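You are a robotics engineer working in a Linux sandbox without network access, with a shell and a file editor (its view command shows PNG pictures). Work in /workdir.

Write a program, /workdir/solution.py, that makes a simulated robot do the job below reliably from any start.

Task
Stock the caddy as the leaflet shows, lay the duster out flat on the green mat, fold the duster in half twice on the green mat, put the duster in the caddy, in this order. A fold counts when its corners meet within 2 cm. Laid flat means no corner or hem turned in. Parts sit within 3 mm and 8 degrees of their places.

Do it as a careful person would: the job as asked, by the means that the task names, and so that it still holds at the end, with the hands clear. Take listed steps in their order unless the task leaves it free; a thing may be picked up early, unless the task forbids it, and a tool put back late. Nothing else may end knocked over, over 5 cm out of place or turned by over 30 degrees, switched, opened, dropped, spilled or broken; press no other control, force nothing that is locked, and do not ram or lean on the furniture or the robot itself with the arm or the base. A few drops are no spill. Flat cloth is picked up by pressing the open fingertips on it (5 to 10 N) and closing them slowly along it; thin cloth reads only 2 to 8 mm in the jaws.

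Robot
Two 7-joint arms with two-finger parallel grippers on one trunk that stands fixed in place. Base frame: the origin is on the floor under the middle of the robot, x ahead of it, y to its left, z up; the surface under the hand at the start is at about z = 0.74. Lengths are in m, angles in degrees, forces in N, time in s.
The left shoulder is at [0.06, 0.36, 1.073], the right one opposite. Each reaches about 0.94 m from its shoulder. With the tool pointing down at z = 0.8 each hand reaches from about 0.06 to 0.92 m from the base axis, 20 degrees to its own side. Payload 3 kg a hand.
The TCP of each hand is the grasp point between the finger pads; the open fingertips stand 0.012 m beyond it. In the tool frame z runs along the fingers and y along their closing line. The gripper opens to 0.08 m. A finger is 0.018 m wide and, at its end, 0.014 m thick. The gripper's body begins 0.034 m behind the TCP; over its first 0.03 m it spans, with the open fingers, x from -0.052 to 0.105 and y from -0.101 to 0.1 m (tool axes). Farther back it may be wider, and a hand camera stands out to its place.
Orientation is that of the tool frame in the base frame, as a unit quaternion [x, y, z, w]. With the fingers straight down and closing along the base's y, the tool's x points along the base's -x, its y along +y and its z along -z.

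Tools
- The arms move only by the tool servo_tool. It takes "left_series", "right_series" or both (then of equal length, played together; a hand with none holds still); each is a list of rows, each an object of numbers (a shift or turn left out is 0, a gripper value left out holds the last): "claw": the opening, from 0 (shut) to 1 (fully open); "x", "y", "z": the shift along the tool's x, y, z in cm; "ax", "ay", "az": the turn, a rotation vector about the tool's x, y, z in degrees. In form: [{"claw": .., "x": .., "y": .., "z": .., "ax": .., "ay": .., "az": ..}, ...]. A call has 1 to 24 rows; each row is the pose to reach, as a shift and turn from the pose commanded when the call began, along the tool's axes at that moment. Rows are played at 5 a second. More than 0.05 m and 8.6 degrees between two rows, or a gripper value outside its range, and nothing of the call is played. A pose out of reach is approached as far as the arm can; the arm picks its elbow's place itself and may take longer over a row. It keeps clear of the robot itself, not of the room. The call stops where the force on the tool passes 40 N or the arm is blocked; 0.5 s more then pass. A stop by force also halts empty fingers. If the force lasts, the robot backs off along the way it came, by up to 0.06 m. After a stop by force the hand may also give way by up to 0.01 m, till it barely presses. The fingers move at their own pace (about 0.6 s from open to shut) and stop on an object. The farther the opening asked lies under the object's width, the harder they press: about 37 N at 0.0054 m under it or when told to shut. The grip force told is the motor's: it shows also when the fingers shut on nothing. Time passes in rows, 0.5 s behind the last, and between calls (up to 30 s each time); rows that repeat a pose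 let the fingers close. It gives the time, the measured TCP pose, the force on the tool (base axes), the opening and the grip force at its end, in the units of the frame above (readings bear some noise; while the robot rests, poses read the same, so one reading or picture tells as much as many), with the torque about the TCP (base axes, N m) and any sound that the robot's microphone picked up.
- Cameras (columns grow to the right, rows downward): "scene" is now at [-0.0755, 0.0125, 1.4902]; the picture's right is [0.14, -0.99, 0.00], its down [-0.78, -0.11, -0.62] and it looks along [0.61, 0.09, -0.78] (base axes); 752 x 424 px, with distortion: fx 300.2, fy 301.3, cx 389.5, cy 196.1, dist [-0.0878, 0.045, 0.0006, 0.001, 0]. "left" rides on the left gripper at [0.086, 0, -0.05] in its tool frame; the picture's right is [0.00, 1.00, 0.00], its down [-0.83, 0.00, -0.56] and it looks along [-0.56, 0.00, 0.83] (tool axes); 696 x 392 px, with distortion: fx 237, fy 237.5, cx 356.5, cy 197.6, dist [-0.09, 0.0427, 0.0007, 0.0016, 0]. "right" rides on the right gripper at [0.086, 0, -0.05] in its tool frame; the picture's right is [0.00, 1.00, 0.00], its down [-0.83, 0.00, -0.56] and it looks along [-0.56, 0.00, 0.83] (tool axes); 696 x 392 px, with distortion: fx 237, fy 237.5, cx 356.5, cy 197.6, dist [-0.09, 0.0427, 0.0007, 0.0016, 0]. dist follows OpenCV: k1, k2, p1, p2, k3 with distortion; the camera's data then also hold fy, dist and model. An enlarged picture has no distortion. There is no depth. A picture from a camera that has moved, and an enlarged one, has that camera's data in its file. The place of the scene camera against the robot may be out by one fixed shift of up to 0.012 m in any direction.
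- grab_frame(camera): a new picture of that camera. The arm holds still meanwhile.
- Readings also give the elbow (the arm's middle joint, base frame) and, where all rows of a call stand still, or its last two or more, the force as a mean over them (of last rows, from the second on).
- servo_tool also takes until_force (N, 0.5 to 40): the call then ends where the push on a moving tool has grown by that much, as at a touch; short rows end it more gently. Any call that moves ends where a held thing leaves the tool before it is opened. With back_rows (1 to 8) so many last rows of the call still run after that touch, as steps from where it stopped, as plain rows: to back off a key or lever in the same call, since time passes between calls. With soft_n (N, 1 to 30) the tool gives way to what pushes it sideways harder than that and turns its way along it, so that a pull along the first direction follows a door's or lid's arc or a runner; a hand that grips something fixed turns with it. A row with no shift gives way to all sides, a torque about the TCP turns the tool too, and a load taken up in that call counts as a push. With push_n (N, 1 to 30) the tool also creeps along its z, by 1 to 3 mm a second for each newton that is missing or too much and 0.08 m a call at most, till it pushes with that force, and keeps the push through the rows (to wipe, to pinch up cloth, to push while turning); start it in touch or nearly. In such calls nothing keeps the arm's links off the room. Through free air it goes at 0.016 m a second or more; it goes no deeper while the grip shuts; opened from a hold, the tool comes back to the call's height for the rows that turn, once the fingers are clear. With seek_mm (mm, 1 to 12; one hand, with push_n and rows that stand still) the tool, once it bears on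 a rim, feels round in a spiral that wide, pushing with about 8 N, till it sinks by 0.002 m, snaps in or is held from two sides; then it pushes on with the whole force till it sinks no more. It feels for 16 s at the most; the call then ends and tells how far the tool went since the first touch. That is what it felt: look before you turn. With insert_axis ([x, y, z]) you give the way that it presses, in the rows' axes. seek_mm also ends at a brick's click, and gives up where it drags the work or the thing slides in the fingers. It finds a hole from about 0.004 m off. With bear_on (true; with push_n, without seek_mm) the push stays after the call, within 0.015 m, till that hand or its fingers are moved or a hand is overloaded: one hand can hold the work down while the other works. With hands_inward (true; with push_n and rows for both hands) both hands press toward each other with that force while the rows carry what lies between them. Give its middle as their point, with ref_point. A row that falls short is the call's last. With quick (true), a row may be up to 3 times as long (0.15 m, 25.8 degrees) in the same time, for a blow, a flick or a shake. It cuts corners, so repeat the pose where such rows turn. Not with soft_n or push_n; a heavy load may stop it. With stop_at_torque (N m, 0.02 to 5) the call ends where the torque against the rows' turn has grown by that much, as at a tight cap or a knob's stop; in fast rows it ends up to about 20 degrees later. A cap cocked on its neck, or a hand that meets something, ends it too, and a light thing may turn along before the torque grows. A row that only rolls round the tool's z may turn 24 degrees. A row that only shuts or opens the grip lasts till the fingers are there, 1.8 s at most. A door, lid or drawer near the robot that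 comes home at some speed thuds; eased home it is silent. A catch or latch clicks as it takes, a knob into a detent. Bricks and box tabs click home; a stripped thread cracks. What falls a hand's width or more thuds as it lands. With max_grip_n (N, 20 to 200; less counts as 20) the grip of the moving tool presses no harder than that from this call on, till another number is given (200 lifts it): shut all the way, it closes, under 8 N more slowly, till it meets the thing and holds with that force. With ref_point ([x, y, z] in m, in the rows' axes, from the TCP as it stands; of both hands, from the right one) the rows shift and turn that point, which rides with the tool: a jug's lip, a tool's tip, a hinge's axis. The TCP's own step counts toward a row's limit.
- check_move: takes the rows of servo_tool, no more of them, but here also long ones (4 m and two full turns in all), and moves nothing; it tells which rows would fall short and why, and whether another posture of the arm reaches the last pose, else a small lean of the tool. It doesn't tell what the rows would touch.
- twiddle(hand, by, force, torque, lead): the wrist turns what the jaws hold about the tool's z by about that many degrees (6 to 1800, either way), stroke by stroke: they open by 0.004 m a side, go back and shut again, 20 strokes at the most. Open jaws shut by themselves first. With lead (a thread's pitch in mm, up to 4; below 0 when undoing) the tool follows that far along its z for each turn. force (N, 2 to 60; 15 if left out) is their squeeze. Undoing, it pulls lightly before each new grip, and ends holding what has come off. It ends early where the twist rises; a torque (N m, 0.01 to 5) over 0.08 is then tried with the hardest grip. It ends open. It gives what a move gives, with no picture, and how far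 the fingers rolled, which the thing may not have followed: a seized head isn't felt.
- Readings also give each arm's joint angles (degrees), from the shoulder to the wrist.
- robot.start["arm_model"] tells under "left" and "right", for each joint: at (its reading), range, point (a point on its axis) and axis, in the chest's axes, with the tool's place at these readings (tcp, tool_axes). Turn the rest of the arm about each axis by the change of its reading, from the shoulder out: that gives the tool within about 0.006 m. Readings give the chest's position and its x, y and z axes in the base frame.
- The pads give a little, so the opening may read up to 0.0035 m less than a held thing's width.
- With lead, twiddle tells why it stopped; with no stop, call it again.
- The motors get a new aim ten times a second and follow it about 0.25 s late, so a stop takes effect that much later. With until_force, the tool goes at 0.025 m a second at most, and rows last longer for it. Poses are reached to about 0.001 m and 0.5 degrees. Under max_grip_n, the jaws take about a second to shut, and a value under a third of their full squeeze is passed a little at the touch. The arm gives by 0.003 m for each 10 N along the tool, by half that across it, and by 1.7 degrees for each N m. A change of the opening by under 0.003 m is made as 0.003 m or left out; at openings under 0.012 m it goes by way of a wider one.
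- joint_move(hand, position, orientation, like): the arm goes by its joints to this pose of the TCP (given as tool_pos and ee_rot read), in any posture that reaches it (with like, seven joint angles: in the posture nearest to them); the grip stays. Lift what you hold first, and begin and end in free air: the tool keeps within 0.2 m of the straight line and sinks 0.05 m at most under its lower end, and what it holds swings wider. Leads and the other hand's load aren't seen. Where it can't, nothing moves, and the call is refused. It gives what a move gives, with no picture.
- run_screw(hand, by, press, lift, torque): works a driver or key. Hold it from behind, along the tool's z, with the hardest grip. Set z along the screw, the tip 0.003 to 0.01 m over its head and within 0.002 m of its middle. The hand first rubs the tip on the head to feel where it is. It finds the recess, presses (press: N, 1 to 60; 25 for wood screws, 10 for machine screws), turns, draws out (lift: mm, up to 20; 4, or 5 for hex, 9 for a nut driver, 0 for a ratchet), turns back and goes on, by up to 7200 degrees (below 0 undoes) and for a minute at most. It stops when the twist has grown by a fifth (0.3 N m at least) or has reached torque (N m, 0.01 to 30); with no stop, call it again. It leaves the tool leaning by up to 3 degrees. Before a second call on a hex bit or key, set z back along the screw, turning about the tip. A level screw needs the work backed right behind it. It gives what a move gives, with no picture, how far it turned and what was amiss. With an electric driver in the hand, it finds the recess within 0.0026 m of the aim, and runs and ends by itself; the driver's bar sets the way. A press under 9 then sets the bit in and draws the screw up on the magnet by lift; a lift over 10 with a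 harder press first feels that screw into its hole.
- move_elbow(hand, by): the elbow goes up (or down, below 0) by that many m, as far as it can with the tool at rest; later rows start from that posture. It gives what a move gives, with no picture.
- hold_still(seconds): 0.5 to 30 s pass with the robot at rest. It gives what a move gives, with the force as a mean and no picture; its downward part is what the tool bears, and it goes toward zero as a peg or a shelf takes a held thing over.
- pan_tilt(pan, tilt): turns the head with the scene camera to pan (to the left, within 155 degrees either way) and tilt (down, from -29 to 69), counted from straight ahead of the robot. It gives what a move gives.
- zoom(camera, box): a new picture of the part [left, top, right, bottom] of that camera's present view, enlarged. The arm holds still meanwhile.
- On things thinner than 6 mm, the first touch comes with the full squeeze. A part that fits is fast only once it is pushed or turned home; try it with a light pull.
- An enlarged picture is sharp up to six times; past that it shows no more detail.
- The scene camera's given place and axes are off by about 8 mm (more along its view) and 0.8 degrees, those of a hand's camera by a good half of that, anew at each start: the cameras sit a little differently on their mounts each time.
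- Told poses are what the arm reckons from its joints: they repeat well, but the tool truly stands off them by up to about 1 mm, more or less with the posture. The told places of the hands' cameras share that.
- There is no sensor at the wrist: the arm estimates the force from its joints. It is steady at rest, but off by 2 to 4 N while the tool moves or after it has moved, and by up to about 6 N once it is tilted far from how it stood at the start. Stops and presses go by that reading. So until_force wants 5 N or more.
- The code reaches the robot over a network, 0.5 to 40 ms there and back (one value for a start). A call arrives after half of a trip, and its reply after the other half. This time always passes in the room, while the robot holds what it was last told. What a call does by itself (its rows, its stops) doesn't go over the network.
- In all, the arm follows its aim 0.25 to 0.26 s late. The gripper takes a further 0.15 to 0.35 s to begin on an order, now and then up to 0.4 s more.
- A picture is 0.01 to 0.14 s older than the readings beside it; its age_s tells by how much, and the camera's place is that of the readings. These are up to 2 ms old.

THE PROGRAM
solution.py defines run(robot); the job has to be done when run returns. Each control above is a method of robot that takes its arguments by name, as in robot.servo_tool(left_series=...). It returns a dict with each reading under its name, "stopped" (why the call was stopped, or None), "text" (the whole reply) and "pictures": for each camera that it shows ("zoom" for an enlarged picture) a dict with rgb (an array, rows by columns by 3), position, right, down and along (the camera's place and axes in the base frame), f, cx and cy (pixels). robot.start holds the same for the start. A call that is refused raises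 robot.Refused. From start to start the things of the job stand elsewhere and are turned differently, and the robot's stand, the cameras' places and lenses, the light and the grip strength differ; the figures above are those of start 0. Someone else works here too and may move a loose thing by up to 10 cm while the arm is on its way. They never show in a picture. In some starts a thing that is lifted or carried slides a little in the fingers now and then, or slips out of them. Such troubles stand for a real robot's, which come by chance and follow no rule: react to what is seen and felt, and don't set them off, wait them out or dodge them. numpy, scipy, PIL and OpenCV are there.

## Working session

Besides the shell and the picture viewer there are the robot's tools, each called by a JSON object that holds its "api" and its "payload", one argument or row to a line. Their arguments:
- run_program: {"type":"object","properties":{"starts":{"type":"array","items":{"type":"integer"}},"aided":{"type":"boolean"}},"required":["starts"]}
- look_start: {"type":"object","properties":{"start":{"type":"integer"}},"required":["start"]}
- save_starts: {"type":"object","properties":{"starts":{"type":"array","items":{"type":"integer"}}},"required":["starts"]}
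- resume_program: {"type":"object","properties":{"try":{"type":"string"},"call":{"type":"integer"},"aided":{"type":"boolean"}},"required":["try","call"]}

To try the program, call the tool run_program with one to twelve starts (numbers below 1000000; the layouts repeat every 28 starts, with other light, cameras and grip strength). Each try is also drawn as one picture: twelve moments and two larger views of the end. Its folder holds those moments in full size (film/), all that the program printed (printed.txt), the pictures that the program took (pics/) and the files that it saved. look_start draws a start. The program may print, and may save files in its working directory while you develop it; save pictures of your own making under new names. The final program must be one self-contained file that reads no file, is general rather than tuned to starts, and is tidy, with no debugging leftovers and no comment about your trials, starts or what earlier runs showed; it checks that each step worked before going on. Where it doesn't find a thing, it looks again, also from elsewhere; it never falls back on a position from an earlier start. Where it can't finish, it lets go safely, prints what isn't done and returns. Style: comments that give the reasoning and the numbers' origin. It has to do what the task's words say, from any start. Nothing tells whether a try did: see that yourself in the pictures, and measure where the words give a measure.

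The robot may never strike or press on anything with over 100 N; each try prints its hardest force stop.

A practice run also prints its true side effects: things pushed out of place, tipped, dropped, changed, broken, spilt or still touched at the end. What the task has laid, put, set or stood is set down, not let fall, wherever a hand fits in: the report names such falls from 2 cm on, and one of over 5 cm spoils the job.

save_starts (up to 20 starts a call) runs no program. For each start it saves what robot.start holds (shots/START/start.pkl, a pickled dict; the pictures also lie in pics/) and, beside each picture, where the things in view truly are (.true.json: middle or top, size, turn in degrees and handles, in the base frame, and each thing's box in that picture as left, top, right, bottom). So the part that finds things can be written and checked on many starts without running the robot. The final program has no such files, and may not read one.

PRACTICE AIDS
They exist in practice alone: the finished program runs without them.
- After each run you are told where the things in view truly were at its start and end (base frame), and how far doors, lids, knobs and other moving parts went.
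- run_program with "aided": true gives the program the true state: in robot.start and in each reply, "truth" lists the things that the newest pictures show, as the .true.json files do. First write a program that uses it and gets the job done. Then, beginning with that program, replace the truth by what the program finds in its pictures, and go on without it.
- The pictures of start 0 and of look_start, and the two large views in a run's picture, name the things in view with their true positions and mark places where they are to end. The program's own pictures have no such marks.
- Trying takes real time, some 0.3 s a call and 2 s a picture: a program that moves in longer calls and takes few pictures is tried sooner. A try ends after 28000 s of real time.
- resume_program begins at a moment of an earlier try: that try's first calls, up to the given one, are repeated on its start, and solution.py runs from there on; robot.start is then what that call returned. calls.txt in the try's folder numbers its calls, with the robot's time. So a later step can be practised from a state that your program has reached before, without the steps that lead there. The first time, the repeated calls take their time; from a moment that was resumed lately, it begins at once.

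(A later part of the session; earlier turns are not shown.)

```bash
cd /workdir; wc -l src/*.py; cat src/65_duster.py
```

```text
    70 src/00_head.py
    67 src/10_geometry.py
    94 src/20_camera.py
   340 src/30_arm.py
   111 src/40_table.py
   142 src/45_caddy.py
   232 src/50_parts.py
   326 src/55_stock.py
   128 src/60_outline.py
   524 src/65_duster.py
  2034 total


# ---------------------------------------------------------------------- handling the duster

# The fingers close along `inward` and end at `point`. If both start on the cloth, they pinch up a
# ridge of its top layer. To take an edge of so many `layers`, the outer finger starts on the mat and
# sweeps the edge up against the inner one: it then stands between the pads and falls out flat later.
Grip = namedtuple("Grip", "point inward opening layers", defaults=(0,))

HOLD = 0.025      # how much of a hem is taken between the pads
TIP_HOLD = 0.023  # how much of a tip is taken; from the side, a little less
SKIM = 0.0185     # the TCP's height at which the fingertips pass 2 mm over one layer on the mat
PRESS = 0.0136    # and the one at which they press on it with 7 N, the arm giving by 2 mm
HOVER = 0.12      # from where a hand comes straight down
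LAYER = 0.002     # what each further layer adds, and 0.0012 when it is pressed
RAISED = 0.03     # a hem that is let go this high isn't creased by the fingertips, and falls out flat
LEAN = 0.018      # by how much it then falls forward
HEM_SPAN = SIDE - math.sqrt(2) * TIP_HOLD
DIAGONAL_SPAN = math.sqrt(2) * HEM_SPAN

# How the duster lies down from one corner, from opposite ones and from both ends of a hem: how far
# it hangs, how far apart the hands are at the most, its outline, and the pairs of grips that may
# follow, each with its closing line and the places it goes to. Places count from between the hands,
# along the way of laying and across it.
Outcome = namedtuple("Outcome", "hang span outline sequels")
KITE = Outcome(0.33, 0.0, [(0.03, -0.02), (0.03, 0.02), (-0.2, 0.08), (-0.33, 0), (-0.2, -0.08)],
               [[(0, [(0.015, 0)]), (0, [(-DIAGONAL_SPAN - 0.015, 0)])]])
TRIANGLE = Outcome(0.19, DIAGONAL_SPAN, [(0.015, -0.18), (0.015, 0.18), (-0.19, 0.03), (-0.19, -0.03)],
                   [[(90, [(0, side * (DIAGONAL_SPAN / 2 + 0.015))]), (0, [(-DIAGONAL_SPAN / 2 - 0.015, 0)])] for side in (-1, 1)])
SQUARE = Outcome(SIDE - HOLD, HEM_SPAN, [(x, y) for x in (HOLD, HOLD - SIDE) for y in (-SIDE / 2, SIDE / 2)],
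                 [[(0, [(x, side * (SIDE / 2 - 0.024)) for x in (0.015, HOLD - SIDE / 2, 1.5 * HOLD - SIDE)]) for side in (-1, 1)]])


def hem_grip(edge, inward, hold=HOLD, layers=1):
    return Grip(edge + hold * inward, inward, hold + 0.008, layers)


def landing(grip):
    """Where the hand comes down, and the tilt with which a finger on the mat and one on the cloth press alike."""
    return grip.point - bool(grip.layers) * grip.opening / 2 * grip.inward, TUNE['tilts'][grip.layers]


def tip_grips(tip, extra, stacked):
    """Ways of taking a tip, the best first: from the front, from half the side, and across it.
    Of corners that are stacked, a ridge takes the top one alone."""
    point = tip.point + (TIP_HOLD + extra) * tip.inward
    if stacked:
        return [Grip(point + 0.004 * tip.inward, way(heading(tip.inward) + off), 0.03) for off in (0, -30, 30, 90)]
    ways = [(TIP_HOLD + extra - 0.003 * bool(off), way(heading(tip.inward) + off)) for off in (0, -45, 45)]
    grips = [hem_grip(point - hold * inward, inward, hold) for hold, inward in ways]
    return grips + [Grip(point, leftward(tip.inward), 0.036)]


def hem_stroke(onward, lean):
    """After a hem has been let go from on high, the back finger pushes it over, if it hasn't fallen, and
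    then skims over it: where the jaws had doubled it, its edge stands up."""
    return [at((lean + ahead) * onward, -down) for ahead, down in ((0.008, 0), (0.014, RAISED), (0.026, RAISED), (0.033, RAISED), (0.04, RAISED))]


def closer(paths, slack):
    """The paths of two hands, brought nearer to each other by `slack`; that of one hand as it is."""
    if len(paths) == 1:
        return paths
    return {hand: [(p + slack / 2 * unit(q - p), R) for (p, R), (q, _) in zip(paths[hand], paths[other(hand)])] for hand in paths}


def station(xy, z, closing, tilt=0.0):
    """The tool's pose with this heading of its closing line, and its top tilted that way."""
    return at(xy, z), spin(tilt, at(way(closing + 90), 0)) @ downward(closing + 90)


def stations(grip, points=()):
    """Waypoints that begin where the fingers come down, and go on by these (xy, z, turn, tilt)."""
    return [station(xy, z, heading(grip.inward) + turn, *tilt) for xy, z, turn, *tilt in [(landing(grip)[0], SKIM, 0), *points]]


def laying(outcome, widest):
    """The hands' way from on high to where they let go: (distance before the end, height, span).

    At first they come down less steeply than the cloth is paid out, which drags its far end by some
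    0.04 and so pulls it straight. Then they go more steeply, so that it is slack when they let go."""
    hang, span = outcome.hang, min(outcome.span, widest)
    ending = [(0.064, 0.135), (TUNE["lean"] + 0.02, 0.07), (TUNE["lean"], SKIM + RAISED)] if outcome is SQUARE else [(0.045, 0.038), (0.02, SKIM + LAYER), (0, SKIM + LAYER)]
    return [(hang + 0.05, max(hang + 0.045, 0.31), widest)] + [(*step, span) for step in [(hang + 0.05, hang + 0.03), (hang + 0.01, hang), *ending]]


class Duster:
    """Lays the duster out, folds it and puts it away, looking at it anew after every move."""

    LIMIT = 7   # the highest cost that is taken on: some 4 mm are then left to the nearest thing

    def __init__(self, rig, stocking):
        self.rig, self.stocking = rig, stocking
        self.shape, self.places = None, {}
        self.misses = 0      # pinches in a row that have come up empty
        self.setbacks = 0    # moves in a row that were to end as a square and didn't
        self.held = None     # where the hands let go of it last
        self.outcome = None  # and how it was to lie then
        self.creases = []    # the ways in which its folded edges face
        self.rig.solids["tray"] = Solid(stocking.caddy.place([0, 0], RIM / 2), at(CADDY_HALF, RIM / 2), spin(stocking.caddy.turn))

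    def look(self, expected):
        self.shape = find_duster(self.rig, self.stocking.caddy, expected)
        return self.shape

    # Choosing hands and ways.

    def rate(self, options, ignore=()):
        """The cost of each option, which has waypoints for one grip or for two, with the hands that
        suit it best; and for each of its grips that hand, its poses and its first posture."""
        rig, count, weighed = self.rig, len(options[0]), {}
        for hand, j, flip in itertools.product(HANDS, range(count), (0, 180)):
            roll = spin(flip)
            paths = [[(p, R @ roll) for p, R in option[j]] for option in options]
            paths = [[(at(path[0][0], HOVER), path[0][1])] + path for path in paths]
            weighed[hand, j, flip] = (paths, *rig.weigh(hand, paths, 0.04, ignore))
        least, picks = np.full(len(options), np.inf), [None] * len(options)
        for hands, flips in itertools.product(itertools.permutations(HANDS, count), itertools.product((0, 180), repeat=count)):
            paths, costs, postures = zip(*(weighed[key] for key in zip(hands, range(count), flips)))
            if count == 2:
                gaps = arms_apart(*(rig.arms[hand].balls(q.reshape(-1, 7)) for hand, q in zip(hands, postures)))
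                costs += (np.interp(gaps.reshape(len(options), -1).min(1), [-0.1, 0.008, 0.02, 0.045], [100, 5.5, 4.5, 0]),)
            cost = 0.8 * np.max(costs, 0) + 0.2 * np.sum(costs, 0)
            for i in np.flatnonzero(cost < least):
                least[i], picks[i] = cost[i], [(hand, path[i][1:], q[i, 0]) for hand, path, q in zip(hands, paths, postures)]
        return least, picks

    def free(self, points):
        """Whether cloth can lie at all of these places."""
        points = np.array([at(point, 0.01) for point in points])
        return on_table(points, 0.012).all() and all(solid.distance(points).min() > 0.01 for solid in self.rig.solids.values())

    def places_for(self, outcome):
        """Where the duster can be laid down with this outcome, as (heading, end of the hands' way,
        middle, penalty), the best few for each heading. The penalty tells how hard the grips would be
        that are to follow, and grows a little with the distance from the mat's middle."""
        if outcome.hang not in self.places:
            if outcome is SQUARE:
                directions = [axis + off for axis in range(0, 360, 90) for off in (0, -6, 6, -12, 12)]
                centres = level_grid([0, 0], [0.027, 0.036], 0, 0.009)
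            else:
                directions, centres = range(0, 360, 15), level_grid([0.02, 0], [0.08, 0.06], 0, 0.02)
            outline, places, sequels = np.array(outcome.outline), [], []
            for direction, centre in itertools.product(directions, centres[..., :2].reshape(-1, 2)):
                axes = np.array([way(direction), way(direction + 90)])
                end = centre - (outline.min(0) + outline.max(0)) / 2 @ axes
                points = end + outline @ axes
                if (np.abs(points) < MAT_HALF - 0.007).all() if outcome is SQUARE else self.free([*points, *points - 0.04 * axes[0]]):
                    places.append((direction, end, centre))
                    sequels += [[[station(end + point @ axes, SKIM, direction + closing) for point in points] for closing, points in pair] for pair in outcome.sequels]
            costs = np.minimum(self.rate(sequels)[0], 20).reshape(len(places), -1)
            places = [(*place, (cost.min() + cost.mean()) / 2 + 10 * length(place[2])) for place, cost in zip(places, costs)]
            self.places[outcome.hang] = [place for _, group in itertools.groupby(places, lambda place: place[0])
                                         for place in sorted(group, key=lambda place: place[3])[:12 if outcome is SQUARE else 5]]
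        return self.places[outcome.hang]

    def plan_lay(self, grips, outcome, widest):
        """The cost, place and hands for laying the duster down once it hangs from these grips."""
        middle, chord = np.mean([grip.point for grip in grips], 0), grips[-1].point - grips[0].point
        # On the way up two hands turn, so that the cloth leaves them without a twist: their closing
        # line comes to lie along a diagonal, but across a hem.
        across = heading(grips[0].inward) + 90 if outcome is KITE else heading(chord)
        twists = [wrap(across + 90 * (outcome is not TRIANGLE) - heading(grip.inward), 180) for grip in grips]
        options, penalties, places = [], [], []
        for place, half_turn in itertools.product(self.places_for(outcome), (90, -90)):
            direction, end, _, penalty = place
            turn = wrap(direction + half_turn - across)
            # A hem is best turned over, so that what was doubled in the jaws comes to lie on top.
            flipped = way(direction - turn) @ (self.shape.middle - middle) > 0
            if abs(turn) < 135:
                steps = [(end - before * way(direction), z, span, 1) for before, z, span in laying(outcome, widest)]
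                top, height = steps[0][:2]
                steps[:0] = [(middle + (top - middle) * share, height * rise, length(chord), share) for share, rise in ((0.1, 0.4), (0.5, 0.85), (1, 1))]
                options.append([stations(grip, [(xy + side * span / 2 * way(across + share * turn), z, share * (turn + twist))
                                                for xy, z, span, share in steps]) for grip, twist, side in zip(grips, twists, (-1, 1))])
                penalties.append(penalty + 0.005 * abs(turn) + (4 if outcome is SQUARE and not flipped else 0))
                places.append(place)
        if not options:
            return np.inf, None, None
        costs, picks = self.rate(options)
        i = np.argmin(costs + penalties + 100 * (costs > self.LIMIT))
        return costs[i], places[i], picks[i]

    # Pinching and letting go.

    def has_cloth(self, hand):
        """One layer reads 1.5 mm, and empty jaws read nil."""
        return 0.0006 < self.rig.opening(hand) < 0.02

    def pinch(self, hand, grip, low):
        """Press the open fingertips on the cloth, or on a heap of it, and close them slowly."""
        rig = self.rig
        touched = rig.glide({hand: [low]}, 0.02, ease=1, until_force=8)
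        p, R = rig.pose(hand)
        p = p - (0.0025 if touched else SKIM - PRESS) * UP
        slide = at(grip.point - landing(grip)[0], 0)
        shares = [(0, 0)] * 3 + [(k / 3, 0) for k in (1, 2, 3) if grip.layers] + [(1, min(k, 5) / 5) for k in range(1, 9)]
        rig.play({hand: [(p + slid * slide, R, (1 - shut) * grip.opening) for slid, shut in shares]})
        rig.set_opening([hand], 0, 3)
        return self.has_cloth(hand)

    def take(self, grips, hands):
        """Bring the hands over their grips and pinch the duster. If it has been moved, they stay empty."""
        rig, low = self.rig, {}
        for grip, (hand, path, _) in zip(grips, hands):
            tilt = landing(grip)[1]
            rise = (grip.opening / 2 + 0.014) * math.sin(math.radians(tilt))
            if (np.abs(path[0][0][:2]) > MAT_HALF + 0.01).any():
                rise -= MAT_TOP
            low[hand] = path[0][0] + rise * UP, spin(-tilt, at(leftward(grip.inward), 0)) @ path[0][1]
        # Each hand comes in by itself, well apart from the other; the last stretch they go together.
        middle = np.mean([p for p, _ in low.values()], 0)
        for grip, (hand, _, posture) in list(zip(grips, hands)) * 2:
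            goal = at(low[hand][0] + (0.04 * unit(low[hand][0] - middle) if len(grips) == 2 else 0), HOVER), low[hand][1]
            if not rig.reached(hand, goal, 0.03):
                rig.travel(hand, goal, posture, opening=grip.opening, alone=len(grips) == 1)
                if len(grips) == 2:
                    rig.straighten(hand, 0.3)
        rig.glide({hand: [(p + 0.065 * UP, R)] for hand, (p, R) in low.items()}, 0.15)
        if not all(rig.reached(hand, (p + 0.065 * UP, R)) for hand, (p, R) in low.items()):
            self.misses += 2
            return False
        rig.glide({hand: [(p + 0.015 * UP, R)] for hand, (p, R) in low.items()}, 0.1, ease=1)
        if all(self.pinch(hand, grip, low[hand]) for hand, grip in zip(low, grips)) and all(map(self.has_cloth, low)):
            self.misses = 0
            return True
        self.misses += 1
        self.let_go(low)
        return False

    def let_go(self, hands, stroke=(), opening=0.04):
        """Open, make the stroke (a list of shifts) as far as there is room for it, and rise."""
        rig = self.rig
        paths = {hand: [(p + shift, R) for shift in (np.zeros(3), *stroke)] for hand in hands for p, R in [rig.pose(hand)]}
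        costs = np.max([rig.weigh(hand, [[pose] for pose in path], opening, ["tray"], rig.joints(hand))[0] for hand, path in paths.items()], 0)
< truncated lines 248-292 >
... a kite; drawn taut between the kite's ends, as a triangle; and drawn
        taut between the triangle's apex and one of its ends, which are the ends of a hem, as a square."""
        tips, extra = self.shape.tips(self.held), 0.006 * (self.misses % 2)
        moves = [(0.1 * (0.5 + tip.chance) + (self.setbacks % 3 == 2), [tip], KITE) for tip in tips]
        for a, b in itertools.combinations([] if self.creases else tips, 2):
            apart = length(a.point - b.point)
            if apart > SIDE + 0.015:
                moves.append((0.25 * (a.chance * b.chance + max(a.chance, b.chance)), [a, b], TRIANGLE))
            elif apart > 0.16 and self.outcome is not KITE:
                moves.append((a.chance * b.chance * min(1, (apart / 0.21) ** 2), [a, b], SQUARE))
        for _, chosen, outcome in sorted(moves, key=lambda move: -move[0]):
            # A triangle's apex may have two corners on each other. That shows when a square has failed.
            doubt = self.outcome is TRIANGLE and outcome is SQUARE and self.setbacks % 6 > 0
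            grips = [tip_grips(tip, extra, self.creases or doubt and np.linalg.norm(self.held - tip.point, axis=1).min() > 0.08) for tip in chosen]
            ways = sorted(itertools.product(range(4), repeat=len(chosen)), key=sum)
            yield [[options[i] for options, i in zip(grips, picked)] for picked in ways], outcome, 0.0 if outcome is KITE else DIAGONAL_SPAN + 0.015

    def feasible(self, moves):
        """Those of the moves that the arms can make, each with the first of its grips that come easily."""
        for choices, outcome, widest in moves:
            costs = self.rate([[stations(grip) for grip in grips] for grips in choices])[0]
            best = np.argmin(costs + 0.5 * np.arange(len(costs)) + 100 * (costs > self.LIMIT))
            if costs[best] <= self.LIMIT:
                cost, place, hands = self.plan_lay(choices[best], outcome, widest)
                if cost <= self.LIMIT:
                    yield choices[best], hands, place, outcome, widest

    def spread(self):
        """One move towards laying the duster flat; after every two misses, the next best one."""
        moves = itertools.chain(self.hem_moves() if self.shape.area > 0.75 * SIDE ** 2 else [], self.tip_moves())
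        plans = list(itertools.islice(self.feasible(moves), self.misses // 2 + 1))
        if not plans:
            raise Unfinished("the duster lies out of reach")
        self.look(self.lay(*plans[self.misses // 2 % len(plans)]))

    def lay(self, grips, hands, place, outcome, widest):
        """Lift the duster, draw the hands apart till it is taut, and lay it down in one drawn-out
        move. Returns where it should lie."""
        rig, onward = self.rig, way(place[0])
        if not self.take(grips, hands):
            return self.shape.middle

        def stretch(first, last, slack=0.0):
            return closer({hand: path[first:last] for hand, path, _ in hands}, slack)

        if not self.carry(stretch(1, 4), 0.15, ease=4, rest=4) and rig.pose(hands[0][0])[0][2] < 0.15:
            self.put_back(hands)
            return self.shape.middle
        slack = 0.0
        if len(hands) == 2:
            rig.glide(stretch(3, 5), 0.012, ease=1, until_force=5)
            slack = max(0.0, min(outcome.span, widest) - length(rig.pose("left")[0] - rig.pose("right")[0]))
        self.carry(stretch(5, None, slack), 0.11, ease=3)
        self.held, self.outcome, self.creases = np.array([rig.pose(hand)[0][:2] for hand, _, _ in hands]), outcome, []
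        self.setbacks += outcome is SQUARE or self.setbacks % 3 == 2
        self.let_go([hand for hand, _, _ in hands], hem_stroke(onward, TUNE["lean"]) if outcome is SQUARE else [at(0.037 * onward, 0)] if outcome is KITE else [])
        return place[2]

    # Mending it where it lies.

    def reach(self, points, closings, opening, back=0.0):
        """Take the hand along these (xy, z), or `back` behind them on its closing line, with the first
        of the closing lines that comes easily. Returns the hand, or None if neither can."""
        rig, points = self.rig, [(points[0][0], SKIM + 0.08), (points[0][0], SKIM + 0.012), *points]
        costs, picks = self.rate([[[station(xy - back * way(line), z, line) for xy, z in points]] for line in closings])
        best = np.argmin(costs + 0.3 * np.arange(len(costs)))
        (hand, path, posture), = picks[best]
        if costs[best] > self.LIMIT or not rig.travel(hand, path[0], posture, opening=opening):
            return None
        rig.glide({hand: path[1:2]}, 0.15)
        rig.glide({hand: path[2:]}, 0.04, ease=1)
        return hand

    def leave(self, hand):
        if hand:
            p, R = self.rig.pose(hand)
            self.rig.glide({hand: [(at(p, SKIM + 0.08), R)]}, 0.12)

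    def smooth(self):
        """Stroke outwards, just over the cloth, wherever a hem or a corner may lie turned in on top."""
        shape, low = self.shape, SKIM - 0.0005
        for k in np.flatnonzero(shape.lengths < SIDE - 0.003):
            along, missing = unit(shape.sides[k]), SIDE + 0.005 - shape.lengths[k]
            for corner, outward in ((shape.corners[k], -along), (shape.corners[k - 3], along)):
                edge = corner + 0.05 * leftward(along)
                ends = [(edge - (missing + 0.02) * outward, low), (edge + (missing + 0.01) * outward, low)]
                self.leave(self.reach(ends, heading(outward) + np.array([90, 65, 115, 40, 140]), 0.06))
        for k in np.flatnonzero(shape.shortfalls > 0.009):
            corner, outward = shape.corners[k], unit(shape.corners[k] - shape.middle)
            ends = [(corner - (2 * shape.shortfalls[k] + 0.03) * outward, low), (corner + 0.008 * outward, low)]
            self.leave(self.reach(ends, heading(outward) + np.array([0, 30, -30, 60, -60, 90]), 0.002))

    def draw_onto_mat(self):
        """Press on the side that is to lead and draw the duster till it lies well within the mat."""
        shape, limit = self.shape, MAT_HALF - 0.008
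        shift = np.maximum(0, -limit - shape.outline.min(0)) - np.maximum(0, shape.outline.max(0) - limit)
        start = shape.middle + 0.1 * unit(shift)
        self.leave(self.reach([(start, SKIM), (start, PRESS), (start + shift, PRESS)], heading(shift) + np.array([90, 65, 115, 40, 140]), 0.07))

    def crimp(self, k):
        """Pinched corners stay curled, and pressing alone doesn't take that out. So the outer finger
        strokes the corner down and holds its tip, and a low ridge bends it the other way. Corners that
        curl down end up facing each other in the folds, and so lie close together."""
        rig, corner, outward, opening = self.rig, self.shape.corners[k], unit(self.shape.corners[k] - self.shape.middle), 0.036
        tip = corner - 0.005 * outward
        points = [(tip - 0.025 * outward, SKIM), (tip, SKIM), (tip, PRESS)]
        hand = self.reach(points, heading(outward) + np.array([0, 20, -20, 40, -40]), opening, opening / 2)
        if hand:
            for each in (opening - TUNE["crimp"], opening):
                rig.set_opening([hand], each, 6)
        self.leave(hand)

    def flaws(self):
        """By how many times its allowance the worst of the flaws is out.

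        With its thickness, the flat duster shows 5 mm larger than it is, and so 4 % in area. A hem that
        stands on edge takes 10 mm or more off that. A corner that only curls up stays within 9 mm of where
        the hems meet; one that is turned in doesn't."""
        shape = self.shape
        return max((1.04 - shape.area / SIDE ** 2) / 0.035, (SIDE + 0.005 - shape.lengths.min()) / 0.011, shape.shortfalls.max() / 0.009)

    def overhang(self):
        return (np.abs(self.shape.outline) - MAT_HALF).max()

    def mend(self):
        """Smooth the duster for as long as that helps, and draw it onto the mat. True if it lies flat there."""
        before = np.inf
        while self.shape.area > 0.84 * SIDE ** 2 and 1 < self.flaws() < 0.85 * before:
            before = self.flaws()
            self.smooth()
            self.look(self.shape.middle)
        for _ in range(2):
            if self.flaws() <= 1 and self.overhang() > 0 and (np.ptp(self.shape.outline, axis=0) < 2 * MAT_HALF - 0.006).all():
                self.draw_onto_mat()
                self.look(self.shape.middle)
        return self.flaws() <= 1 and self.overhang() <= 0

    def lay_flat(self):
        for _ in range(TUNE["moves"]):
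            if self.shape.area > 0.75 * SIDE ** 2:
                self.setbacks = 0
            if not self.misses and self.mend():
                if not TUNE["crimp"]:
                    return
                for k in range(4):
                    self.crimp(k)
                self.look(self.shape.middle)
                if self.mend():
                    return
            self.spread()
        raise Unfinished("the duster won't lie flat")

    # Folding it.

    def fold(self, choices, pause, stroke):
        """Make the fold that comes easiest. Each choice has grips with their waypoints, the way its
        crease is to face, and a penalty. The hands rest before the waypoint `pause`.
        False if the arms can't do it."""
        costs, picks = self.rate([[stations(grip, steps) for grip, steps in moves] for moves, _, _ in choices])
        order = [i for i in np.argsort(costs + [penalty for _, _, penalty in choices]) if costs[i] <= self.LIMIT]
        if not order:
            return False
        best = order[self.misses // 2 % len(order)]
        (moves, crease, _), hands = choices[best], picks[best]
        if self.take([grip for grip, _ in moves], hands):
            paths = {hand: path for hand, path, _ in hands}
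            if self.carry({hand: path[1:pause] for hand, path in paths.items()}, 0.1, ease=4, rest=4):
                if pause:
                    self.carry({hand: path[pause:] for hand, path in paths.items()}, 0.08, ease=3)
                self.let_go(paths, *stroke(crease))
                self.creases.append(crease)
            else:
                self.put_back(hands)
        self.look(self.shape.middle)
        return True

    def from_hem(self, point):
        """How far the point is from the hem that was held last, whose corners tend to curl up."""
        return 0.0 if self.held is None else length(point - self.held.mean(0))

    def fold_first(self):
        """Both hands pinch up the middle line, so that the halves hang level with each other, and lay
        them down together. The half that lay ahead ends underneath."""
        shape, choices, opening = self.shape, [], 0.044
        ahead = SIDE / 4 - opening / 2
        # As in laying it out: (distance before the end, height), first dragging and then with slack.
        steps = [(ahead, 0.05), (0.1, 0.14), (0.15, 0.145), (0.15, 0.135), (0.125, 0.115), (0.05, 0.08), (0.03, 0.06), (LEAN, SKIM + RAISED)]
        for k in range(4):
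            a, b = shape.middles[k - 1], shape.middles[k - 3]
            line, moves = unit(b - a), []
            onward = -leftward(line)
            for end, inward in ((a, line), (b, -line)):
                grip = Grip(end + 0.0234 * inward, onward, opening)
                moves.append((grip, [(grip.point + (ahead - before) * onward - 0.001 * inward, z, 0) for before, z in steps]))
            choices.append((moves, onward, -TUNE["same"] * self.from_hem(shape.middles[k])))
        return self.fold(choices, 4, lambda crease: (hem_stroke(crease, LEAN),))

    def fold_second(self):
        """One hand carries a short edge, both layers of it, over onto the other. It stays low, so that
        the ends of the edge rest on the lower half and don't hang down and turn in, and lets go
        early, so that the edge falls out flat."""
        shape, choices, hold, early, tilt = self.shape, [], TUNE["hold2"], TUNE["early2"], TUNE["tilt2"]
        crease, low = shape.facing(self.creases[0]), SKIM + 3 * LAYER
        arch = TUNE["arch"] or [(0.06, 0.033, 0), (0.3, 0.05, 0.3), (0.5, 0.05, 0.7), (0.7, low + early, 1), (0.94, low + early + 0.003, 1), (1, low + early, 1)]
        for k in ((crease + 1) % 4, (crease + 3) % 4):
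            start, end = (shape.middles[i] + TUNE["bias2"] * self.creases[0] for i in (k, k - 2))
            onward = unit(end - start)
            grip = hem_grip(shape.nearest(start), leftward(unit(shape.sides[k])), hold, 2)
            goal = end - (hold - TUNE["over2"] + 0.6 * early - TIP * math.sin(math.radians(tilt))) * onward + TUNE["side2"] * self.creases[0]
            choices.append(([(grip, [(grip.point + (goal - grip.point) * share, z, 0, part * tilt) for share, z, part in arch])], -onward,
                            2 * onward[1] - TUNE["same"] * self.from_hem(start)))
        return self.fold(choices, None, lambda crease: ([at(-TUNE["off2"] * crease, 0.005)], TUNE["open2"]))

    # Putting it away.

    def stow(self):
        """Take the folded duster by the middle of its last fold and draw it over the rim into the tray.

        It stays low and trails behind the hand, so that all its layers keep their places."""
        rig, shape, caddy, hold = self.rig, self.shape, self.stocking.caddy, TUNE["hold3"]
        k = shape.facing(self.creases[int(self.creases[1][1] > self.creases[0][1] - 0.3)])
        inward = leftward(unit(shape.sides[k]))
        grip = hem_grip(shape.nearest(shape.middles[k]), inward, hold, 4)
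        onward, low, top = way(caddy.turn + 90), SKIM + FELT - MAT_TOP + 3 * LAYER, TUNE["top3"]
        end = caddy.place(caddy.TRAY_MIDDLE, 0)[:2] + (SIDE / 4 - hold + 0.008) * onward
        # A Bezier curve that leaves the way the fold faces and meets the rim squarely.
        knots = np.array([grip.point, grip.point - 0.06 * inward, end - 0.2 * onward, end - 0.13 * onward])
        steps = [(grip.point - 0.004 * inward, 0.032, 0)]
        for t in (0.2, 0.4, 0.6, 0.8, 1):
            lead = [(1 - t) ** 2, 2 * t * (1 - t), t * t] @ np.diff(knots, axis=0)
            xy = [(1 - t) ** 3, 3 * t * (1 - t) ** 2, 3 * t * t * (1 - t), t ** 3] @ knots
            steps.append((xy, top if (end - xy) @ onward < 0.24 else 0.038, wrap(heading(lead) - heading(-inward))))
        steps += [(end + beyond * onward, z, steps[-1][2]) for beyond, z in ((-0.09, top - 0.005), (-0.03, low + 0.008), (0, low))]
        costs, picks = self.rate([[stations(grip, steps)]], ["tray"])
        if costs[0] > self.LIMIT:
            raise Unfinished("the hands can't get into the tray")
        (hand, path, _), = picks[0]
        if self.take([grip], picks[0]):
            self.carry({hand: path[1:]}, 0.07, ease=4)
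            self.let_go([hand])
        self.look(rig.pose(hand)[0][:2])


TUNE = dict(moves=14, same=20, hold2=0.034, bias2=0.0, over2=0.005, hold3=0.034, top3=0.075, lean=0.01, narrow=1, crimp=0,
            tilts=(0, 1.5, 1.5, 0, 1.5), early2=0.025, tilt2=35, off2=0.02, open2=0.025, side2=0.0, arch=None)
```

```bash
cd /workdir; cat src/00_head.py src/10_geometry.py src/20_camera.py; cat mk.sh
```

```text
"""Stock the guitar care caddy, then lay out, fold and stow the duster.

Everything is worked out in the table's frame: its origin lies on the table top under the middle
of the green mat, x points away from the robot, y towards the caddy and z up. Lengths are in m and
angles in degrees, except that joint angles are in radians.
"""
import itertools
import math
from collections import namedtuple

import cv2
import numpy as np
from scipy import ndimage
from scipy.optimize import least_squares
from scipy.spatial.transform import Rotation, Slerp

HANDS = ("left", "right")
UP = np.array([0.0, 0.0, 1.0])

# From the robot's description.
TABLE_HEIGHT = 0.74
FULL_OPENING = 0.08
TIP = 0.012                                   # the fingertips stand this far beyond the TCP
CAMERA = np.array([0.086, 0.0, -0.05])        # a hand's camera in the tool frame
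ROW_SHIFT, ROW_TURN, ROWS = 0.045, 7.8, 24    # a little under the limits of servo_tool

# Sizes of the things of the job, measured in close pictures and by touch.
MAT_HALF = np.array([0.16, 0.17])
MAT_TOP = 0.002
TABLE = np.array([[-0.18, -0.185], [0.47, 0.515]])   # its near right corner and its far left one
RIM = 0.03                                    # height of the caddy
FELT = 0.006                                  # height of the caddy's floor
CADDY_HALF = np.array([0.128, 0.105])
SIDE = 0.25                                   # the duster is a square


class Unfinished(Exception):
    """A step of the job can't be done."""


# Colours relative to the grey of the table under the same light.
WHITE, BLACK, GRAPHITE = (1.2, 1.15, 1.1), (0.27, 0.26, 0.26), (0.42, 0.42, 0.43)
YELLOW, BRASS, RED, BLUE = (1.1, 0.85, 0.28), (0.8, 0.63, 0.3), (0.8, 0.3, 0.27), (0.33, 0.5, 0.8)
BLACK_TOP, WHITE_TOP = (BLACK, (0.48, 0.48, 0.48)), (WHITE, (1.6, 1.55, 1.5))
RED_TOP, BLUE_TOP = (RED, (1.3, 0.68, 0.64)), (BLUE, (0.6, 0.85, 1.25))
BORE = (0.19, 0.11, 0.03), (0.2, 0.17, 0.11), (0.6, 0.6, 0.6)

# The parts in the leaflet's order, which fills the row of holes from left to right. `hole` is the
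# place along that row, `grip` the TCP's height over the part's foot, `top` the colours of its upper
# end, and `sections` its body and cap as (from height, to height, half width, colour).
Part = namedtuple("Part", "name hole grip square top sections")
PARTS = [
    Part("guitar polish bottle", 0.0820, 0.063, False, BLACK_TOP, [(0, 0.063, 0.016, WHITE), (0.0713, 0.090, 0.0098, BLACK)]),
    Part("fret oil bottle", 0.0408, 0.052, False, BLACK_TOP, [(0, 0.052, 0.013, YELLOW), (0.0584, 0.074, 0.008, BLACK)]),
    Part("string wax stick", 0.0064, 0.058, False, RED_TOP, [(0, 0.068, 0.009, RED)]),
    Part("soundhole humidifier", -0.0253, 0.060, True, BLUE_TOP, [(0, 0.074, 0.0105, BLUE)]),
    Part("brass slide", -0.0600, 0.052, False, BORE, [(0, 0.060, 0.012, BRASS)]),
    Part("graphite tube", -0.0917, 0.056, False, WHITE_TOP, [(0, 0.038, 0.0075, GRAPHITE), (0.0426, 0.054, 0.0047, WHITE)]),
]
HOLE_ROW = 0.100                              # from the caddy's middle towards its far end
PLAY = 0.001                                  # a hole is this much wider than its part, each side


def girth(part):
    """Half the part's width."""
    return part.sections[0][2]


def stature(part):
    return part.sections[-1][1]

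# ---------------------------------------------------------------------------------- geometry

def unit(v):
    return np.asarray(v, float) / np.linalg.norm(v)


def length(v):
    return float(np.linalg.norm(v))


def at(xy, z):
    return np.array([xy[0], xy[1], z], float)


def way(degrees):
    return np.array([math.cos(math.radians(degrees)), math.sin(math.radians(degrees))])


def heading(v):
    return math.degrees(math.atan2(v[1], v[0]))


def leftward(v):
    return np.array([-v[1], v[0]])


def wrap(degrees, period=360):
    return (degrees + period / 2) % period - period / 2


def spin(degrees, axis=UP):
    return Rotation.from_rotvec(np.radians(degrees) * unit(axis)).as_matrix()


def angle_between(a, b):
    return math.degrees(Rotation.from_matrix(a.T @ b).magnitude())


def downward(side, lean=0.0):
    """Tool axes with the fingers down and the camera towards the heading `side`.

    `lean` tips the fingers towards the camera's side. It turns about the closing line, so both
    fingers stay level and can still grip an upright thing or press on the mat together."""
    return spin(side) @ spin(-lean, [0, 1, 0]) @ np.diag([1.0, -1.0, -1.0])


class Solid:
    """A box, or a cylinder along its third axis, that the arms keep clear of."""

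    def __init__(self, centre, half, axes=np.eye(3), rod=False):
        self.centre, self.half, self.axes, self.rod = np.array(centre), np.array(half), axes, rod

    def distance(self, points):
        local = np.abs((points - self.centre) @ self.axes)
        if self.rod:
            local[..., 0] = local[..., 1] = np.hypot(local[..., 0], local[..., 1])
        out = local - self.half
        if self.rod:
            out = out[..., 1:]
        return np.linalg.norm(np.maximum(out, 0), axis=-1) + np.minimum(out.max(-1), 0)


def block(x, y, top):
    """The box that stands on the table between these x and these y."""
    return Solid([np.mean(x), np.mean(y), top / 2], [np.ptp(x) / 2, np.ptp(y) / 2, top / 2])


# ----------------------------------------------------------------------------------- cameras

class View:
    """A picture with its camera's place and axes (right, down, along) and the table's grey in it."""

    def __init__(self, camera, picture, position, axes, grey, opening):
        self.camera, self.picture, self.position, self.axes, self.grey = camera, picture, position, axes, grey
        self.rgb = np.asarray(picture["rgb"], np.float32)
        self.focal = np.array([picture["f"], picture.get("fy", picture["f"])])
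        self.middle = np.array([picture["cx"], picture["cy"]])
        self.dist = picture.get("dist", [0.0] * 5)
        self.shades = np.log(cv2.GaussianBlur(self.rgb, (0, 0), 0.6) / np.float32(grey) + 0.08)
        self.likenesses = {}
        self.opening = opening

    def pixels(self, points):
        """Where the points show in the picture, and whether they do."""
        local = (np.asarray(points) - self.position) @ self.axes
        depth = np.maximum(local[..., 2], 1e-3)
        x, y = local[..., 0] / depth, local[..., 1] / depth
        k1, k2, p1, p2 = self.dist[:4]
        r2 = x * x + y * y
        k = 1 + k1 * r2 + k2 * r2 * r2
        uv = np.stack([x * k + 2 * p1 * x * y + p2 * (r2 + 2 * x * x),
                       y * k + p1 * (r2 + 2 * y * y) + 2 * p2 * x * y], -1) * self.focal + self.middle
        seen = (local[..., 2] > 0.02) & (uv >= 0).all(-1) & (uv <= np.array(self.rgb.shape[1::-1]) - 1).all(-1)
        if self.camera in HANDS:
            # The fingers, 0.105 from the camera, begin 17 degrees below its axis, and the body at 37.
            seen &= y < np.where(np.abs(x) < self.opening / 2 / 0.105, math.tan(math.radians(36)), math.tan(math.radians(15.5)))
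        return uv, seen

    def colours(self, points, image=None):
        """The colours at these points (or the values of another image of the same size)."""
        image = self.rgb if image is None else image
        uv, seen = self.pixels(points)
        layers = image.reshape(image.shape[:2] + (-1,))
        values = np.stack([ndimage.map_coordinates(layers[..., i], [uv[..., 1], uv[..., 0]], order=1, mode="nearest")
                           for i in range(layers.shape[2])], -1)
        return (values if image.ndim == 3 else values[..., 0]), seen

    def likeness(self, colour):
        """From 0 to 1 for each pixel. Shade changes brightness far more than hue, so hue counts more."""
        if colour not in self.likenesses:
            off = self.shades - np.log(np.float32(colour) + 0.08)
            light = off.mean(-1)
            hue = np.linalg.norm(off - light[..., None], axis=-1)
            coloured = np.ptp(colour) > 0.2 * max(colour)
            self.likenesses[colour] = 1 / (1 + (light / (0.55 if coloured else 0.35)) ** 4 + (hue / (0.22 if coloured else 0.1)) ** 4)
        return self.likenesses[colour]


def level_grid(centre, half, z, step):
    """Points on a level plane; rows run along x and columns along y."""
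    half = np.broadcast_to(half, 2)
    x, y = (centre[i] + np.arange(-round(half[i] / step), round(half[i] / step) + 1) * step for i in (0, 1))
    return np.stack(np.broadcast_arrays(x[:, None], y[None, :], z), -1).astype(float)


def blobs(mask):
    """The connected parts of a mask, largest first."""
    labels, count = ndimage.label(mask)
    order = np.argsort(-np.bincount(labels.ravel(), minlength=count + 1)[1:])
    return (labels == i + 1 for i in order)


def edge_offsets(view, points, normals, reach, signal, contrast, run=0.003):
    """How far along its normal from each point `signal` of the colour falls; NaN where it doesn't.

    The profile is averaged over `run` either way along the edge, against the grain of the picture."""
    steps = np.linspace(-reach, reach, 41)
    along = np.cross(normals, UP)[:, None, None] * np.linspace(-run, run, 5)[None, None, :, None]
    rgb, seen = view.colours(points[:, None, None] + normals[:, None, None] * steps[None, :, None, None] + along)
    profiles = signal(rgb).mean(2)
    offsets = np.full(len(points), np.nan)
    for i, profile in enumerate(profiles):
        inside, outside = np.median(profile[:7]), np.median(profile[-7:])
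        level = profile - (inside + outside) / 2
        falls = np.flatnonzero((level[:-1] > 0) & (level[1:] <= 0))
        if seen[i].all() and inside - outside > contrast and len(falls) == 1:
            j = falls[0]
            offsets[i] = steps[j] + (steps[1] - steps[0]) * level[j] / (level[j] - level[j + 1])
    return offsets


def greenness(rgb):
    """High on the mat, and about nil on all that borders on it: grey table, wood, floor, duster."""
    return np.maximum(0, 2 * rgb[..., 1] - rgb[..., 0] - np.maximum(rgb[..., 0], rgb[..., 2]))


def soften(misses):
    """Residuals whose squares grow ever more slowly beyond 1, so that stray points count little."""
    return np.sign(misses) * np.sqrt(np.log1p(misses ** 2))

#!/bin/bash
# usage: mk.sh [dev files...]  -> solution.py
cd /workdir; cat src/*.py "$@" > solution.py; mkdir -p /tmp/chk; cd /tmp/chk
python3 - <<'PY'
import runpy, builtins, ast, symtable
g = runpy.run_path('/workdir/solution.py'); src = open('/workdir/solution.py').read()
def walk(t):
    for s in t.get_symbols():
        if s.is_global() and s.is_referenced() and s.get_name() not in g and not hasattr(builtins, s.get_name()): print('UNDEFINED', t.get_name(), s.get_name())
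    for c in t.get_children(): walk(c)
walk(symtable.symtable(src, 'solution.py', 'exec')); print('built', src.count('\n'), 'lines; run' if 'run' in g else 'lines; NO run')
PY
```

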